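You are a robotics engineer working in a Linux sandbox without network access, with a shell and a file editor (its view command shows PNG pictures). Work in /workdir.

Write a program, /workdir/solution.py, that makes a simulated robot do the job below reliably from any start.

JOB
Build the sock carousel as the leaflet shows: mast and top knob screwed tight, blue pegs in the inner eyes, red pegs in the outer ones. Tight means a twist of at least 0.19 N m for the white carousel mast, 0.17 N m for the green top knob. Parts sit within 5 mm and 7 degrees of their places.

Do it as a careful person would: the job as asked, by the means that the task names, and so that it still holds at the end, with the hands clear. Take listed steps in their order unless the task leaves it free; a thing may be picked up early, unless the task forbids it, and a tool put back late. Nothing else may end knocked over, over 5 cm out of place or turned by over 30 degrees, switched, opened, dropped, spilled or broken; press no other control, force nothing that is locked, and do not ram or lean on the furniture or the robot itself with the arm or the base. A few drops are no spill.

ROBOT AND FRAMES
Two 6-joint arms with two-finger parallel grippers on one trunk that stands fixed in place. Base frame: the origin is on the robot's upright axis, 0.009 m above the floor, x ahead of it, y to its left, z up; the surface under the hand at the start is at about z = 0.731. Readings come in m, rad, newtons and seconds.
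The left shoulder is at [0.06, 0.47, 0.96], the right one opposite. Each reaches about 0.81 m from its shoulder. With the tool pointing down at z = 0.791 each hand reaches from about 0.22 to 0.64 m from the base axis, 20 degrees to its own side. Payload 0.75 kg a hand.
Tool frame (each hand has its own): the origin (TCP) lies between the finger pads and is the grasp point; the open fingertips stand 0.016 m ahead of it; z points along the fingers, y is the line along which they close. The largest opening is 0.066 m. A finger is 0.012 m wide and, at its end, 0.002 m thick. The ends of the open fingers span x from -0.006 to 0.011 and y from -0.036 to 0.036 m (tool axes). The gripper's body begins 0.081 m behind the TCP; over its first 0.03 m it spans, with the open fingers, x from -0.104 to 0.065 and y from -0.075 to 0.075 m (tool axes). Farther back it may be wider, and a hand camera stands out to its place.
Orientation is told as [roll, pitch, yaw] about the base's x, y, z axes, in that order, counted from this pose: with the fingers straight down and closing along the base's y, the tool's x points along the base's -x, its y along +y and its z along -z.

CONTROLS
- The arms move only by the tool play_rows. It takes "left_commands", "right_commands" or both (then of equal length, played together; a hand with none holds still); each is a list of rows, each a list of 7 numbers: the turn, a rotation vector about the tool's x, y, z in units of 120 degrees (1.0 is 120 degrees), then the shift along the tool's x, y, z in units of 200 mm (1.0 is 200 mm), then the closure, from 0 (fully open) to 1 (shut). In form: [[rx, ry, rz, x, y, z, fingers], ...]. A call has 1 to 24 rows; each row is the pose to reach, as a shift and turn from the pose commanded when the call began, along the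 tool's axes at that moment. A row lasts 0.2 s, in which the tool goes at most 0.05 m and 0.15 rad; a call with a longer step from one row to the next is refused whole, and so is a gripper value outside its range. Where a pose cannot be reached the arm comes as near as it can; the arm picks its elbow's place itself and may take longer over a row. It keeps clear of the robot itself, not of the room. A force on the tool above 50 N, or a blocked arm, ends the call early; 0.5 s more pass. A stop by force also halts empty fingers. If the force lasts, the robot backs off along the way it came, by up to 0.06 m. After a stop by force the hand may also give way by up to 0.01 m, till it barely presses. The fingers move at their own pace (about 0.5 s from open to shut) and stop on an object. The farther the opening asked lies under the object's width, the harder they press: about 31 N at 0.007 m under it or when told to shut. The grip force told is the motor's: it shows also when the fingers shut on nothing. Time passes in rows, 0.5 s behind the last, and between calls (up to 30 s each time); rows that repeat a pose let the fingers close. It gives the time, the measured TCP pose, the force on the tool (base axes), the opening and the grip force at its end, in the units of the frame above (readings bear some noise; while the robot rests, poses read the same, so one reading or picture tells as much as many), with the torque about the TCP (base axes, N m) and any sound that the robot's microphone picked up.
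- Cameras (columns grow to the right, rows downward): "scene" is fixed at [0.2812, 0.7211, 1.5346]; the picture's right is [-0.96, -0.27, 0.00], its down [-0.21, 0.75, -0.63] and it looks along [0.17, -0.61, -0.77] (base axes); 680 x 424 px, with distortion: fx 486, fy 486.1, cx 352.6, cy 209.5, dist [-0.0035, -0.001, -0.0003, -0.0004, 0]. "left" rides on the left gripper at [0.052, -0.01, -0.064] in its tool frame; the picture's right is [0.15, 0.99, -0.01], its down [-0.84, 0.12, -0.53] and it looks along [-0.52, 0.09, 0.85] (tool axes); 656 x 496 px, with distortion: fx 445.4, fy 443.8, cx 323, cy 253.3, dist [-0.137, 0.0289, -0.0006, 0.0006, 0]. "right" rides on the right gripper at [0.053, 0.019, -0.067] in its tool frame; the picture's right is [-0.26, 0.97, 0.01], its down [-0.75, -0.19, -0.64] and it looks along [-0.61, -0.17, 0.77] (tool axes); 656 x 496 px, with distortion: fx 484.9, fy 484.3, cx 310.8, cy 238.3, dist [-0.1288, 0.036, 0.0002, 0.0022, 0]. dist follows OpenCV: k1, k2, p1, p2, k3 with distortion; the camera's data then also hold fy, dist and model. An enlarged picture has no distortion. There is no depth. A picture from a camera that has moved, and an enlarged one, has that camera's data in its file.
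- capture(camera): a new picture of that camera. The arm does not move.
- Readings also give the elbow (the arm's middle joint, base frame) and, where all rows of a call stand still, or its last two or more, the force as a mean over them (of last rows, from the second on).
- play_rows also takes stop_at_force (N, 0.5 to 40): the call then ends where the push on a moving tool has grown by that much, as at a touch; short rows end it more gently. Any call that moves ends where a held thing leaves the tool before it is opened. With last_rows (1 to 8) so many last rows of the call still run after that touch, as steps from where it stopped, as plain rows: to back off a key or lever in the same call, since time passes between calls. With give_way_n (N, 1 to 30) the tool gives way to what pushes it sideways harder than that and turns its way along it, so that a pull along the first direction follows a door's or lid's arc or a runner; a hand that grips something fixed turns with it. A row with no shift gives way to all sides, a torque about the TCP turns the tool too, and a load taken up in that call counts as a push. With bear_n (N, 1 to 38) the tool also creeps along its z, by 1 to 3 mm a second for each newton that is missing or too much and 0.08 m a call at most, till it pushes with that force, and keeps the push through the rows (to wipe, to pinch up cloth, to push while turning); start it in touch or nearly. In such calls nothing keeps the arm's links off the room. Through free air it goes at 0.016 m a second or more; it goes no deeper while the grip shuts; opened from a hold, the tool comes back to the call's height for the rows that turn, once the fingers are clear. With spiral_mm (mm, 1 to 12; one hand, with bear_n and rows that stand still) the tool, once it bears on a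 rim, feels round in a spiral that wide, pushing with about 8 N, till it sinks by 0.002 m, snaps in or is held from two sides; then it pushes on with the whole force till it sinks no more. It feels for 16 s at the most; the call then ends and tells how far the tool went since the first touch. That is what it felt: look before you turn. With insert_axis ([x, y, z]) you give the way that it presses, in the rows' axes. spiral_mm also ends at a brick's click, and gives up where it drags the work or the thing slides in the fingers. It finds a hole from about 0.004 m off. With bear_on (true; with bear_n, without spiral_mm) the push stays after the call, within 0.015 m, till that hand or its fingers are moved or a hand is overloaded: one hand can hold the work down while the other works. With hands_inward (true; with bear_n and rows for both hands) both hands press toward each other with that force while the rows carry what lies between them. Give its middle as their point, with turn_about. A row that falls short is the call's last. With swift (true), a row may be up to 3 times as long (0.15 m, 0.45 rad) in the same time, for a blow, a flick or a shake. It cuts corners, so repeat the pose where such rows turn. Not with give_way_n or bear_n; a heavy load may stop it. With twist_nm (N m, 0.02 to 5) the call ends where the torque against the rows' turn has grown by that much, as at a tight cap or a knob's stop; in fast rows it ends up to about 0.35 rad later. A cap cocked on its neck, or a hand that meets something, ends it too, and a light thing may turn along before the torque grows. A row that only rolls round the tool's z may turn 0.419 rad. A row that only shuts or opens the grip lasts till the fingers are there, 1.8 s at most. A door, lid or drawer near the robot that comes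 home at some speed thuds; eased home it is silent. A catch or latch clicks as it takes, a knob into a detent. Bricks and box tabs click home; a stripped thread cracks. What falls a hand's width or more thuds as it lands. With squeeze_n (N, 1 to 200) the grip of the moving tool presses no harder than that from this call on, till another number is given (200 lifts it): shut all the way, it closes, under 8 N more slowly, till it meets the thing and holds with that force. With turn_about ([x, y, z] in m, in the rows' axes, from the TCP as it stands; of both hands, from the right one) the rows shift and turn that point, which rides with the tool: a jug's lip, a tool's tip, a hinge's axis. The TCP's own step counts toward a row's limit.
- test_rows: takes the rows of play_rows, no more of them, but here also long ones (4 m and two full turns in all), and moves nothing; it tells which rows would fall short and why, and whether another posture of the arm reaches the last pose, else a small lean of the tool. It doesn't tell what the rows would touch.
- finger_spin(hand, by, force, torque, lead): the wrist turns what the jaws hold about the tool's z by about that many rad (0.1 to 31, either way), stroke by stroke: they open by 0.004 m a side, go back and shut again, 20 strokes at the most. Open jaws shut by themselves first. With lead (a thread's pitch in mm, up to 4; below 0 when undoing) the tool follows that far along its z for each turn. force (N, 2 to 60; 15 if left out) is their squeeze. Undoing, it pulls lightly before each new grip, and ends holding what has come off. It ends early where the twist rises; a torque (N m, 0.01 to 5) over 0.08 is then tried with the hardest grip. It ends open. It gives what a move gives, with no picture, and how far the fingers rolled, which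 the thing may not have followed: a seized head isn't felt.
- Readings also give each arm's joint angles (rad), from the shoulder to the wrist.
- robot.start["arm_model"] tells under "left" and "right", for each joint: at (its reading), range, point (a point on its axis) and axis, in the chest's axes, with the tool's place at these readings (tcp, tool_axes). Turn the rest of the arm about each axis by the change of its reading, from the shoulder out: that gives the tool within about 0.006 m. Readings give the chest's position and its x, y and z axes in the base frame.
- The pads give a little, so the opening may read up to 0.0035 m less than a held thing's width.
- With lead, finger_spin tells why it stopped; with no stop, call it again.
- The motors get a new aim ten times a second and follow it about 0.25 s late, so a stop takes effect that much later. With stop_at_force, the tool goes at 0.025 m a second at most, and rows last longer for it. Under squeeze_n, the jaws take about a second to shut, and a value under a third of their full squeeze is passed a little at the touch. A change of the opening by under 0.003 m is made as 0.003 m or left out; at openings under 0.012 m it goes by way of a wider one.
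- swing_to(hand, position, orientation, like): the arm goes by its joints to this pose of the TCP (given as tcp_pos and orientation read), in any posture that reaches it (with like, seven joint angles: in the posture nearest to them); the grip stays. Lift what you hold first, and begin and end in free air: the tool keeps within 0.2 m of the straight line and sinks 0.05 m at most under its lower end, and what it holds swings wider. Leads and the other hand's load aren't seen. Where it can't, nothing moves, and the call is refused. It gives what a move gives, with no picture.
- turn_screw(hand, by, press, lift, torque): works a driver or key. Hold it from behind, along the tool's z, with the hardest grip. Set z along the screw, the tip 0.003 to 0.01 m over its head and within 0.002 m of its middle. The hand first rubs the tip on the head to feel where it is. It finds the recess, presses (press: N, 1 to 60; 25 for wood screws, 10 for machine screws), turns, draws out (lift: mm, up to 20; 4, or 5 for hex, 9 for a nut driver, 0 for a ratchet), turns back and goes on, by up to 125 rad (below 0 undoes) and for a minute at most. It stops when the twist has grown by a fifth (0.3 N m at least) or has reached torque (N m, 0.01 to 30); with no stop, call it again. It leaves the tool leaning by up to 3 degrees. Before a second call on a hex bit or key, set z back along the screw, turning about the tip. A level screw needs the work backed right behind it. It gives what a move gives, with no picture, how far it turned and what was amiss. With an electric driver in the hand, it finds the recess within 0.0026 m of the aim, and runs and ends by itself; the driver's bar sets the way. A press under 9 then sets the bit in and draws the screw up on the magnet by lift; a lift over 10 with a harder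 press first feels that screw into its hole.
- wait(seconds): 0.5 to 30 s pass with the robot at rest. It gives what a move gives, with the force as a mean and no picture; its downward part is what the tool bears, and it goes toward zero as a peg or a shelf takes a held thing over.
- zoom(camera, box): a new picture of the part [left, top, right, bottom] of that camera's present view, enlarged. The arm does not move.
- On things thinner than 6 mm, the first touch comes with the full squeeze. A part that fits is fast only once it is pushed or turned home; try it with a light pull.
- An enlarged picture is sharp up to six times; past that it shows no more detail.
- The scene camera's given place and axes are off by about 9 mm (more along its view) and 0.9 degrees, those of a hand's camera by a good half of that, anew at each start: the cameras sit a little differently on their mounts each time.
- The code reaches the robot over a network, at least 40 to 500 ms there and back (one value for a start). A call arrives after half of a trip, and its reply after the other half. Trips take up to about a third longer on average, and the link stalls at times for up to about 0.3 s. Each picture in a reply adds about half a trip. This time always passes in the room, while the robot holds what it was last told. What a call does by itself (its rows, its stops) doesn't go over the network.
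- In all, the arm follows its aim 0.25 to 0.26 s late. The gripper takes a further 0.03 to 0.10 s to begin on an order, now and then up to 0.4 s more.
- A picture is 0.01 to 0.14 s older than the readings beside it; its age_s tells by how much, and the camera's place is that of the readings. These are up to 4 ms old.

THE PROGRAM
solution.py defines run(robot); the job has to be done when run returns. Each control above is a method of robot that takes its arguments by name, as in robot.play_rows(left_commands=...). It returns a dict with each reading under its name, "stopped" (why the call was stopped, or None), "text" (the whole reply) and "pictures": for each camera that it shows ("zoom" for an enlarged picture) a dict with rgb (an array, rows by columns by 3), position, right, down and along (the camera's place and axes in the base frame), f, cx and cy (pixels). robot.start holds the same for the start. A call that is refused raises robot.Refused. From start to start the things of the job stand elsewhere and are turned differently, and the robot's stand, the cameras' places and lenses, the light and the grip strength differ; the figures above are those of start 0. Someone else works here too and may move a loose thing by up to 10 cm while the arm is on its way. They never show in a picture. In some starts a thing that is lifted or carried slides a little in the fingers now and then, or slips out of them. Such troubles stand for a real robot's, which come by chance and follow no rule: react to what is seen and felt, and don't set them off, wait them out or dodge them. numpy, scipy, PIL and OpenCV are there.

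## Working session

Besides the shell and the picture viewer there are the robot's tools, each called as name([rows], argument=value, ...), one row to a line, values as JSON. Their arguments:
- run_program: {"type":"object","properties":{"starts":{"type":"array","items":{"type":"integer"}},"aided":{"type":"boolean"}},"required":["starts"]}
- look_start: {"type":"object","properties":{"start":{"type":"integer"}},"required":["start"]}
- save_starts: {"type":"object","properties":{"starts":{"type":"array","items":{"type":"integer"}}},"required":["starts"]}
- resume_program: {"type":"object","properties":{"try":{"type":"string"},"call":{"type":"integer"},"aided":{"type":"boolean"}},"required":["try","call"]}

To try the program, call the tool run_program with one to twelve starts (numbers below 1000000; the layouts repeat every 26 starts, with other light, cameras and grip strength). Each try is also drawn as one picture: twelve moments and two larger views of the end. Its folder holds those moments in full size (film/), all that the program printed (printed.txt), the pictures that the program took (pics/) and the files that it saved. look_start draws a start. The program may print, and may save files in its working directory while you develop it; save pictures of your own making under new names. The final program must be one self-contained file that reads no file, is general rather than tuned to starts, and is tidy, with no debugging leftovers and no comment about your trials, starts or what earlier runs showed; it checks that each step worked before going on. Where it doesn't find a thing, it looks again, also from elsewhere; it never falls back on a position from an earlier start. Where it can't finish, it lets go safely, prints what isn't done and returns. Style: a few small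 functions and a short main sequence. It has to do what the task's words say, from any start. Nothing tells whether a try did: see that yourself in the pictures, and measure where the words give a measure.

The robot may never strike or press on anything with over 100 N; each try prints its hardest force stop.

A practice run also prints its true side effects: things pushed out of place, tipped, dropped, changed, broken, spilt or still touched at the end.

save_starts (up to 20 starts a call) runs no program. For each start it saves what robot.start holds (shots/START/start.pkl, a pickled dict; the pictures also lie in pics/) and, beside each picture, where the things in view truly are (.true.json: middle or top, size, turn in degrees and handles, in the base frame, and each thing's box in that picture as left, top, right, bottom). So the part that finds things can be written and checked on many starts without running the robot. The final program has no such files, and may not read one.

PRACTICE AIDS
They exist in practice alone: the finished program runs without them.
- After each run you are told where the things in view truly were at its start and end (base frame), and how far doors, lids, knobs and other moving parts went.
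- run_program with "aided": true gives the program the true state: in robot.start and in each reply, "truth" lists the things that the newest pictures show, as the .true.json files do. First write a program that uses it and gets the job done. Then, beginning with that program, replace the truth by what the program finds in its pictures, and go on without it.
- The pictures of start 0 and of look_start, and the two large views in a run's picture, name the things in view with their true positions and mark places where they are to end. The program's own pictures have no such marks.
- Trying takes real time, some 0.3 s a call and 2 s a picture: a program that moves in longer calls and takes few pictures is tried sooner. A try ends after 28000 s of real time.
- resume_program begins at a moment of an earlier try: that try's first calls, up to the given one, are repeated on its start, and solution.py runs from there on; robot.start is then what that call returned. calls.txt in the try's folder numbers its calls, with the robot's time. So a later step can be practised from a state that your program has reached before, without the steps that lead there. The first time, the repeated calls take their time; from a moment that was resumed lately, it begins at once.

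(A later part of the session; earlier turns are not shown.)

```bash
cd /workdir; cat /tmp/ft.txt | sed 's/ [0-9]*s//g' | cut -c1-230; tail -9 runs/026_start1/log.txt | cut -c1-150; echo;  awk '/CKPT white arms/{f=1} f' runs/026_start12/log.txt | cut -c1-140 | grep -v "approach ->\|shut_on\|put_on"
```

```text
0 foot 0.83cale 0.999 | hub 80/2/0 |knob 74/-1/2 |llar 85/2/1 |mast 63/6/0 | arm 95/2/1 93/2/0 90/2/4 85/2/0 | peg 65/5/2 54/5/2 54/4/2 48/5/1 | peg 62/4/0 61/4/1 47/5/1 47/4/2
1 foot 0.89cale 0.998 | hub 87/3/0 |knob 99/-1/1 |llar 87/3/1 |mast 90/2/0 | arm 96/4/0 93/4/1 92/4/5 93/4/5 | peg 88/1/0 86/2/1 85/1/0 83/1/0 | peg 81/2/0 78/1/0 79/1/0 73/2/1
2 foot 0.91cale 0.999 | hub 78/2/0 |knob 99/-1/1 |llar 87/1/0 |mast 95/4/0 | arm 90/2/1 90/1/0 90/1/5 90/0/0 | peg 83/4/0 81/4/0 80/4/0 72/3/0 | peg 75/2/0 76/4/0 70/2/0 71/3/0
3 foot 0.84cale 0.996 | hub 77/2/0 |knob 99/3/2 |llar 90/1/2 |mast 85/5/88 | arm 92/2/2 89/1/0 89/2/5 87/1/11 | peg 87/3/0 78/2/0 71/3/1 72/2/0 | peg 83/3/0 80/3/0 76/3/0 74/2/1
4 foot 0.85cale 1.002 | hub 81/2/0 |knob 100/-1/1 |llar 81/3/1 |mast 77/4/87 | arm 94/3/5 93/3/5 94/3/0 92/3/0 | peg 81/3/0 79/3/0 75/4/0 70/3/0 | peg 72/4/1 70/4/0 68/3/0 67/3/0
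5 foot 0.89cale 0.998 | hub 87/3/0 |knob 100/-1/1 |llar 79/3/0 |mast 95/3/0 | arm 94/3/4 94/4/4 92/2/0 92/2/0 | peg 85/3/0 76/2/0 72/3/0 73/2/0 | peg 72/3/1 68/2/0 68/2/1 67/3/1
6 foot 0.72cale 0.999 | hub 77/1/0 |knob 85/-1/0 |llar 90/1/2 |mast 95/4/88 | arm 87/3/0 87/3/4 87/2/6 86/2/1 | peg 83/4/2 78/5/0 65/2/1 64/3/1 | peg 65/2/1 61/4/1 60/4/1 55/3/0
7 foot 0.84cale 1.000 | hub 74/3/0 |knob 97/1/1 |llar 83/4/0 |mast 74/3/88 | arm 86/2/1 86/3/2 78/3/5 69/1/2 | peg 85/3/1 74/3/0 73/4/0 66/4/0 | peg 79/4/0 70/5/0 64/4/0 64/2/0
8 foot 0.89cale 0.998 | hub 93/5/0 |knob 100/3/1 |llar 82/4/0 |mast 25/264/88 | arm 92/4/5 90/4/4 87/4/5 84/5/1 | peg 86/3/0 86/4/6 84/5/1 84/5/1 | peg 91/3/0 79/3/0 81/5/0 75/4/1
9 foot 0.89cale 0.995 | hub 79/5/0 |knob 81/-1/0 |llar 83/4/0 |mast 75/4/88 | arm 90/3/0 88/4/0 81/4/0 81/4/1 | peg 85/3/0 81/2/0 81/3/1 78/3/2 | peg 79/2/1 77/4/1 71/2/0 65/3/0
10 foot 0.89cale 0.997 | hub 81/3/0 |knob 91/-1/0 |llar 87/4/0 |mast 88/1/0 | arm 90/2/1 88/2/3 88/2/5 80/3/0 | peg 91/2/0 85/2/0 82/2/0 81/1/0 | peg 96/2/97 85/1/1 79/2/0 74/2/1
11 foot 0.85cale 0.998 | hub 74/3/0 |knob 97/-1/1 |llar 88/3/0 |mast 96/3/0 | arm 96/3/5 94/2/0 93/2/0 86/2/0 | peg 74/3/1 75/3/0 74/3/0 71/3/1 | peg 72/3/0 72/3/0 70/3/0 65/3/0
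12 foot 0.88cale 0.999 | hub 80/1/1 |knob 97/-1/1 |llar 84/2/1 |mast 87/1/87 | arm 92/2/1 92/2/1 91/3/0 92/1/5 | peg 86/2/0 82/3/0 78/1/0 68/2/0 | peg 80/2/0 78/2/0 79/2/1 77/1/0
36 foot 0.83cale 0.995 | hub 83/3/0 |knob 97/-1/1 |llar 97/4/0 |mast 83/2/0 | arm 92/3/0 92/4/4 88/4/5 78/2/1 | peg 83/3/0 80/2/1 78/2/0 77/2/0 | peg 85/3/92 77/3/1 73/2/1 69/1/0
 101  182.6  fit FOOT 0.99 (-0.0 -0.0 0.1) <-0.1 0.1 -0.0> err(0.7 1.5 0.8)
 101  182.6  approach MAST right cost 0.0 at (467.3 -456.3 891.1) tilt 10 q[ 0.04  0.19  1.92 -0.01  0.86  0.04]
 105  191.0   fit MAST 1.00 (0.5 0.3 -0.6) <-0.1 0.4 -0.2> err(1.6 2.1 -1.9)
 107  192.9   fit MAST 1.00 (0.5 0.1 -0.2) <-0.1 -0.3 -0.2> err(1.9 2.2 -2.0)
 108  194.5  approach -> F[1.9 0.  5.1] T[ 0.09  0.26 -0.06] gap 48.8
 109  195.5  shut_on -> w 36.7 F[3.5 0.2 4.6] T[0.01 0.3  0.08] gap 35.6
 110  197.8  NOTE play_rows stopped in row 6 (right hand): the held thing left the tool; the commanded pose is now the measured one
 110  197.8  FAILED in advance the part slipped out of the fingers
 110  197.8 END real 329

 388  655.5 advance CKPT white arms real 873
 388  655.5  approach ARM left cost 1.0 at (531.9 253.1 791.8) tilt 32 q[-0.23  0.9   1.15 -0.55  1.3   2.05]
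 394  669.1   fit ARM 0.81 (-0.4 -0.8 0.6) <0.1 -0.6 0.4> err(-3.2 -1.7 -2.0)
 396  671.0   fit ARM 0.82 (0.1 0.6 0.5) <0.0 0.2 -0.0> err(-3.2 -1.1 -1.4)
 401  676.8  fit ARM 0.79 (1.1 1.7 0.9) <0.5 0.1 -0.2> err(-1.7 0.7 -0.9)
 404  685.6   line_up left cost 0.6 at (361.5 -65.7 968.8) tilt 31 q[-1.12  0.61  1.07  0.24  0.97 -0.47] nudge(0.0 0.0 0.0)
 405  685.6    fit ARM 0.87 (0.1 0.1 -0.0) <0.1 -0.1 0.2> err(-3.5 1.2 0.7)
 414  703.8    fit ARM 0.83 (0.3 -0.1 -0.1) <0.0 -0.1 0.1> err(-3.1 1.1 0.6)
 414  703.8    fit ARM/2p 0.81 (-0.6 0.1 -2.0) <-0.4 -1.0 -1.1> err(-3.8 0.9 -1.2)
 414  703.8    fit FOOTx4/2p 0.80 (-0.0 0.4 2.5) <-0.0 0.0 0.3> err(-2.6 0.9 2.6)
 414  703.8    fit HUB/2p 0.87 (0.2 0.0 -0.1) <-0.0 -0.0 -0.1> err(-2.4 0.9 0.4)
 416  706.5    fit ARM 0.83 (0.2 0.8 -0.6) <0.3 1.1 1.1> err(-3.7 1.5 -0.1)
 416  706.5    fit FOOTx4 1.00 (0.0 -0.4 -0.4) <-0.0 0.0 -0.2> err(-2.5 0.5 2.2)
 416  706.5    fit HUB 1.00 (-0.1 0.0 0.1) <-0.1 0.1 0.1> err(-2.7 0.5 0.1)
 422  711.8    settle 0.7 1.3 3.8 4.0 3.9 3.5 3.3 2.9 (-0.1 0.7 -2.8)
 422  711.8   line_up -> off(-0.1 0.7 26.2)
 424  714.5   lower -> left 0.8 off(-0.8 -0.2 0.8) <-0.1 0.2 -0.0> F[ 3.6 -7.7 10. ] T[0.36 0.3  0.04] gap 10.8
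 425  714.5    fit ARM 0.86 (0.2 -0.2 -0.1) <-0.5 0.3 0.1> err(-3.6 1.2 0.7)
 425  714.5    fit FOOTx4 0.98 (-0.0 -0.4 -0.1) <-0.0 0.0 -0.6> err(-2.5 0.1 2.1)
 425  714.5    fit HUB 1.00 (-0.1 0.0 0.0) <-0.1 0.3 0.1> err(-2.6 1.1 0.0)
 425  714.5   has_entered -> True
 429  718.6   fit FOOTx4 1.00 (-0.3 0.2 0.0) <-0.0 0.0 -0.3> err(-2.9 0.3 2.1)
 429  718.6   fit HUB 0.99 (-0.0 0.0 0.0) <-0.1 0.2 -0.1> err(-2.9 0.3 0.0)
 429  718.6   fit ARM 0.87 (-1.0 0.6 0.1) <1.3 1.4 -0.2> err(-3.8 1.3 0.5)
 429  718.6 advance CKPT white arms real 948
 429  718.6  approach ARM left cost 1.5 at (449.6 183.4 796.1) tilt 24 q[-0.48  0.6   1.68 -0.56  0.77  1.57]
 435  734.9   fit ARM 0.88 (1.2 -1.1 -0.1) <1.5 0.2 -0.1> err(-2.2 -1.1 -0.4)
 437  736.6   fit ARM 0.90 (-0.4 -1.0 0.2) <1.7 -0.0 0.2> err(-2.7 -1.9 0.2)
 443  742.8  fit ARM 0.83 (0.2 0.6 0.1) <0.7 -0.8 0.1> err(-2.0 -0.8 0.1)
 445  749.5   line_up left cost 0.3 at (331.0 -37.4 973.3) tilt 19 q[-1.12  0.58  1.04  0.11  1.21 -0.39] nudge(0.0 0.0 0.0)
 446  749.5    fit ARM 0.66 (1.5 -1.6 -0.6) <-3.2 -0.1 1.3> err(-0.1 -1.0 0.5)
 446  749.5    fit FOOTx5 0.71 (-0.3 -0.2 -0.0) <0.0 0.0 0.0> err(-3.1 0.1 2.1)
 446  749.5    fit HUB 1.00 (-0.1 0.0 0.1) <-0.0 0.1 -0.0> err(-3.2 0.1 0.1)
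 449  754.1    fit ARM 0.89 (-2.5 2.6 1.3) <0.5 -2.4 -1.4> err(-2.6 1.2 0.7)
 449  754.1    fit FOOTx5 0.74 (-0.2 0.1 0.1) <0.0 0.0 0.0> err(-3.3 0.2 2.2)
 449  754.1    fit HUB 1.00 (-0.0 -0.0 0.1) <-0.1 0.1 -0.0> err(-3.4 0.2 0.2)
 451  757.9    fit ARM 0.86 (-0.3 0.3 0.4) <0.1 -0.2 -0.1> err(-3.1 2.0 1.0)
 451  757.9    fit FOOTx5 0.69 (0.3 0.1 -0.0) <0.0 0.0 0.2> err(-3.1 0.3 2.1)
 451  757.9    fit HUB 0.99 (0.0 -0.1 0.1) <-0.1 0.1 -0.0> err(-3.1 0.3 0.1)
 452  761.2   line_up -> off(-0.7 0.5 28.7)
 456  765.6   lower -> left 1.7 off(-0.7 -0.1 1.7) <-0.2 -0.2 0.1> F[ 1.9 -3.6  2.7] T[0.19 0.24 0.02] gap 10.8
 457  765.6    fit ARM 0.82 (0.3 -0.3 -0.3) <0.1 -0.1 0.4> err(-2.5 1.4 1.3)
 457  765.6    fit FOOTx5 0.81 (-0.1 -0.1 0.2) <-0.0 0.0 0.6> err(-3.2 0.2 2.3)
 457  765.6    fit HUB 0.97 (0.1 -0.0 -0.2) <-0.2 0.2 -0.1> err(-3.2 0.1 -0.0)
 457  765.6   has_entered -> True
 468  781.8   fit FOOTx5/2p 0.93 (-0.9 -0.1 0.1) <-0.0 0.0 -0.1> err(-4.1 0.1 2.4)
 468  781.8   fit HUB/2p 0.98 (0.2 -0.0 0.1) <-0.2 0.2 -0.3> err(-3.9 0.1 0.4)
 468  781.8   fit ARM/2p 0.83 (-0.4 0.6 0.1) <-0.9 -1.3 -0.3> err(-2.9 0.7 0.8)
 468  781.8 advance CKPT white arms real 1025
 468  781.8  spin_carousel 
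 468  781.8   approach ARM right cost 0.4 at (379.9 -83.7 968.8) tilt 15 q[ 0.98  0.55  1.1  -0.26  1.53  1.73]
 474  798.5    fit FOOTx6 0.74 (1.0 0.7 -3.4) <0.0 0.0 -0.2> err(-3.1 0.8 -1.0)
 474  798.5    fit ARM 0.83 (0.2 -0.2 -0.1) <0.4 0.4 -0.1> err(-2.8 0.5 -2.3)
 476  801.5    fit FOOTx6 0.73 (-0.1 -0.0 0.3) <0.0 0.0 0.2> err(-3.2 0.8 -0.7)
 476  801.5    fit ARM 0.85 (0.2 -0.2 0.1) <0.6 0.6 -0.2> err(-2.7 0.6 -1.9)
 483  812.3   fit FOOTx6 0.66 (-0.2 1.5 0.3) <0.0 -0.0 -3.9> err(-3.4 2.4 -0.4)
 483  812.3   fit ARM 0.64 (0.2 -0.0 -0.1) <0.0 0.2 -0.1> err(-2.8 0.8 -1.7)
 483  812.3  approach ARM left cost 2.1 at (357.1 289.5 793.5) tilt 31 q[-0.25  0.35  2.25 -0.95  0.68  2.23]
 488  825.2   fit ARM 0.87 (0.5 -0.0 0.0) <0.1 0.1 -0.0> err(-2.8 -0.5 -1.3)
 490  826.9   fit ARM 0.94 (0.4 -0.0 0.5) <-0.1 0.1 0.1> err(-2.4 -0.5 -0.8)
 495  833.1  fit ARM 0.85 (0.3 -1.2 0.4) <0.0 2.0 -0.6> err(-3.0 -0.8 -1.1)
 497  839.7   line_up left cost 0.6 at (345.3 -67.6 969.0) tilt 31 q[-1.    0.6   1.08 -0.31  1.    0.7 ] nudge(0.0 0.0 0.0)
 498  839.7    fit ARM 0.81 (-0.0 1.5 0.3) <0.1 -0.3 0.2> err(-3.3 1.2 1.3)
 507  858.3    fit ARM 0.84 (0.2 0.4 0.1) <0.1 -0.6 0.4> err(-2.9 1.6 1.4)
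 507  858.3    fit ARM/2p 0.70 (-0.3 -0.4 -3.0) <-0.0 -0.4 0.1> err(-3.1 1.2 -1.6)
 507  858.3    fit FOOTx6/2p 0.63 (0.9 -0.0 3.0) <-0.0 -0.0 -0.3> err(-2.5 2.4 2.7)
 507  858.3    fit HUB/2p 0.92 (-0.1 0.0 0.1) <-0.1 -0.0 0.0> err(-2.6 1.4 0.7)
 509  867.8    fit ARM 0.84 (-0.0 0.1 0.0) <0.1 0.0 0.0> err(-3.1 1.5 1.0)
 509  867.8    fit FOOTx6 0.75 (-0.4 -1.3 0.1) <-0.0 0.0 0.9> err(-2.9 1.1 2.7)
 509  867.8    fit HUB 0.98 (0.0 0.1 0.0) <0.0 0.0 -0.3> err(-2.9 0.2 0.7)
 512  870.6   line_up -> off(0.3 0.6 28.3)
 515  874.3   lower -> left 0.6 off(-0.3 0.1 0.6) <-0.2 -0.1 -0.1> F[ 4.7 -5.9  7.3] T[ 0.38  0.12 -0.14] gap 10.8
 516  874.3    fit ARM 0.84 (-0.1 0.2 0.0) <-0.0 0.7 0.1> err(-3.6 2.0 1.4)
 516  874.3    fit FOOTx6 0.50 (0.1 -0.8 0.3) <0.0 0.0 0.2> err(-2.8 0.3 3.0)
 516  874.3    fit HUB 0.95 (0.1 -0.1 -0.4) <0.7 0.1 -0.5> err(-2.8 0.1 0.4)
 516  874.3   has_entered -> True
 520  879.8   fit FOOTx6 0.61 (-0.3 -0.0 -0.8) <0.0 -0.0 -3.1> err(-3.1 0.3 2.1)
 520  879.8   fit HUB 0.93 (-0.3 0.5 0.4) <-0.0 0.0 -0.7> err(-2.4 0.8 0.4)
 520  879.8   fit ARM 0.88 (-5.0 0.2 -0.7) <1.4 -0.7 -4.0> err(-3.1 0.2 0.8)
 520  879.8 advance CKPT white arms real 1158
 520  879.8  approach ARM left cost 1.7 at (406.2 279.7 793.8) tilt 25 q[-0.69  0.57  1.75  0.42  1.09 -2.41]
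 527  900.0   fit ARM 0.88 (0.2 1.0 0.1) <-0.9 0.5 0.2> err(-3.2 0.6 -1.0)
 529  901.7   fit ARM 0.87 (-0.3 -0.9 0.6) <0.6 0.8 -0.2> err(-3.6 -0.3 -0.5)
 534  907.3  fit ARM 0.91 (-0.3 0.2 -0.7) <0.9 -1.3 0.2> err(-3.7 0.2 -1.4)
 537  916.6   line_up left cost 0.4 at (347.7 -29.5 972.4) tilt 24 q[-0.97  0.56  1.11 -0.26  1.14  0.74] nudge(0.0 0.0 0.0)
 538  916.6    fit ARM 0.59 (-0.2 -1.5 -1.2) <-1.4 1.0 0.5> err(-3.2 -1.3 -1.6)
 538  916.6    fit FOOTx7 0.57 (-0.5 0.8 0.6) <0.0 -0.0 -0.6> err(-3.6 1.2 2.7)
 538  916.6    fit HUB 0.95 (0.1 -0.7 -0.1) <-0.0 0.0 -0.4> err(-2.5 0.5 0.5)
 542  923.4    fit ARM 0.75 (0.2 0.4 -0.1) <0.9 -2.1 -1.1> err(-1.8 -0.3 -1.3)
 542  923.4    fit FOOTx7 0.51 (0.0 0.2 0.0) <0.0 0.0 -0.0> err(-3.6 1.4 2.8)
 542  923.4    fit HUB 0.97 (0.0 -0.8 -0.2) <0.0 -0.0 -0.3> err(-2.6 0.5 0.5)
 544  928.8   line_up -> off(0.6 1.0 29.1)
 547  932.4   lower -> left 0.2 off(-1.1 -0.6 0.2) <-0.2 0.0 -0.3> F[ 1.7 -2.6  5.3] T[ 0.17  0.11 -0.03] gap 10.8
 548  932.4    fit ARM 0.69 (-0.0 0.0 0.1) <0.0 -1.1 0.5> err(-2.6 -0.7 -1.4)
 548  932.4    fit FOOTx7 0.62 (-0.1 -0.2 -0.7) <-0.0 0.0 1.4> err(-3.7 1.1 2.0)
 548  932.4    fit HUB 0.99 (-0.1 0.1 0.5) <0.0 0.0 -0.4> err(-2.8 0.2 0.4)
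 548  932.4   has_entered -> True
 559  951.7   fit FOOTx7/2p 0.74 (-0.3 -0.3 0.2) <-0.0 0.0 -0.2> err(-4.0 0.8 2.2)
 559  951.7   fit HUB/2p 0.95 (-0.1 0.7 0.4) <-0.0 0.0 -0.1> err(-3.1 0.5 0.5)
 559  951.7   fit ARM/2p 0.86 (0.3 0.8 0.1) <-1.8 -0.2 -0.3> err(-2.8 1.1 0.5)
 559  951.7 advance CKPT green knob real 1251
 559  951.7  approach KNOB left cost 0.5 at (574.5 236.5 772.9) tilt 25 q[-0.53  0.8   1.39  0.49  0.69 -1.14]
 563  966.1   fit KNOB 0.92 (-0.0 0.7 1.0) <0.5 -0.3 -0.2> 
 565  967.8   fit KNOB 0.90 (-0.4 0.0 -0.1) <0.1 -0.0 -0.2> 
 570  973.5  fit KNOB 0.93 (-0.5 1.0 0.2) <-0.3 1.2 -0.0> 
 573  983.7   line_up left cost 0.0 at (344.2 -49.7 995.5) tilt 26 q[-1.07  0.54  1.07 -0.01  1.07  0.02] nudge(0.0 0.0 0.0)
 574  983.7    fit KNOB 0.91 (-0.0 0.1 0.1) <0.1 0.4 -0.5> 
 574  983.7    fit FOOTx8 0.58 (-0.2 0.6 0.5) <-0.0 0.0 0.1> err(-4.1 1.4 2.7)
 574  983.7    fit HUB 1.00 (0.3 -0.4 -0.3) <0.0 0.0 -0.1> err(-2.9 0.0 0.3)
 578  989.0    fit KNOB 0.94 (0.1 -0.2 -0.0) <-2.7 -1.7 -0.4> 
 578  989.0    fit FOOTx8 0.55 (0.6 -1.1 -0.6) <0.0 0.0 0.1> err(-3.5 0.3 2.1)
 578  989.0    fit HUB 0.93 (0.1 -0.2 0.0) <-0.1 0.0 -0.3> err(-2.4 0.2 -0.0)
 580  993.0   line_up -> off(-0.0 -0.0 6.0)
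 582  995.1   lower -> left 2.7 off(0.6 0.4 2.8) <-0.4 -0.3 0.2> F[-3.1  5.9 -0.4] T[-0.28 -0.04  0.01] gap 29.0
 583  995.1    fit KNOB 0.95 (-0.0 0.0 -0.1) <0.7 0.5 0.1> 
 583  995.1    fit FOOTx8 0.53 (0.9 -0.6 -0.8) <-0.0 0.0 0.2> err(-2.6 -0.3 1.3)
 583  995.1    fit HUB 0.96 (-0.6 0.4 0.6) <-0.1 0.0 -0.4> err(-3.2 0.1 -0.2)
 583  995.1   has_entered -> True
 587 1001.2   fit FOOTx8 0.66 (-1.0 0.9 1.0) <0.0 0.0 -0.1> err(-3.6 0.6 2.3)
 587 1001.2   fit HUB 0.96 (0.4 -0.3 -0.1) <-0.1 0.0 -0.3> err(-3.3 0.2 0.1)
 587 1001.2   fit KNOB 0.94 (0.1 1.2 3.5) <-1.3 -0.3 0.2> 
 587 1001.2 advance CKPT green knob real 1326
 587 1001.2  screw_tight 
 587 1001.2   best_stand -> (346.4 -52.4 749.3) -> (351.0 -60.0 747.4) gain 0.31
 587 1001.2   approach KNOB right cost 0.0 at (346.4 -52.4 995.1) tilt 0 q[ 0.97  0.55  0.99  0.    1.6  -2.7 ]
 593 1020.5    fit FOOTx9 0.57 (0.6 0.7 -1.9) <0.0 -0.0 -0.5> err(-3.0 1.2 0.4)
 593 1020.5    fit KNOB 0.69 (-1.2 0.6 0.9) <0.1 0.0 -0.0> 
 595 1025.2    fit FOOTx9 0.53 (0.0 0.2 -0.4) <-0.0 -0.0 -0.0> err(-3.0 1.4 0.0)
 595 1025.2    fit KNOB 0.60 (-1.5 1.4 1.0) <-0.0 0.0 -0.0> 
 601 1033.6   fit FOOTx9 0.53 (-0.2 -0.5 -0.5) <-0.0 -0.0 -0.1> err(-3.2 1.0 -0.5)
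 601 1033.6   fit KNOB 0.52 (-0.9 1.5 1.6) <0.0 0.0 -0.0> 
 607 1050.2   run_down -> True roll 2.70 F[-1.6 -2.   5.4] T[-0.04 -0.31  0.04] gap 29.2
 612 1056.6   fit FOOTx9 0.51 (-0.4 0.4 -0.0) <-0.0 -0.0 0.0> err(-3.6 1.4 -0.5)
 612 1056.6   fit KNOB 0.50 (-1.3 1.3 1.0) <0.0 0.0 -0.0> 
 619 1074.2   run_down -> True roll 2.69 F[2.8 5.5 9.9] T[ 0.01 -0.21  0.02] gap 29.2
 624 1080.6   fit FOOTx9 0.54 (0.1 0.1 -0.3) <-0.0 -0.0 0.2> err(-3.5 1.5 -0.8)
 624 1080.6   fit KNOB 0.55 (-1.4 1.0 1.0) <0.1 0.0 -0.0> 
 630 1097.9   run_down -> True roll 2.70 F[ 7.9 10.6 13.8] T[0.04 0.11 0.05] gap 28.8
 635 1104.3   fit FOOTx9 0.52 (-0.4 -0.1 0.0) <-0.0 -0.0 0.2> err(-2.9 1.3 -0.7)
 635 1104.3   fit KNOB 0.45 (-1.3 1.2 0.9) <-0.0 -0.0 -0.0> 
 635 1104.3   FAILED in screw_tight the carousel is not where it was
 635 1104.3 END real 1491
```

```bash
cd /workdir && wc -l src/*.py dev/*.py tools/* && ls runs | tail -20
```

```text
    130 src/10_geometry.py
     63 src/20_picture.py
    132 src/30_shapes.py
     39 src/32_parts.py
     38 src/33_job.py
     94 src/35_fit.py
     94 src/40_calibrate.py
    157 src/45_find.py
    128 src/50_hand.py
    123 src/55_bench.py
    124 src/60_stock.py
    137 src/65_plan.py
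    253 src/70_act.py
     73 src/90_main.py
     84 dev/cal0.py
     44 dev/dims.py
     20 dev/findtest.py
     47 dev/grav.py
     32 dev/hand0.py
     44 dev/kin.py
     67 dev/lib.py
      4 dev/lib0.py
     42 dev/mock.py
     24 dev/models.py
     48 dev/sfm.py
    122 dev/tracer.py
      0 tools/__pycache__
      6 tools/dev.sh
     11 tools/ed.py
     15 tools/mont.py
      8 tools/truth.py
   2203 totalwc: tools/__pycache__: Is a directory
```

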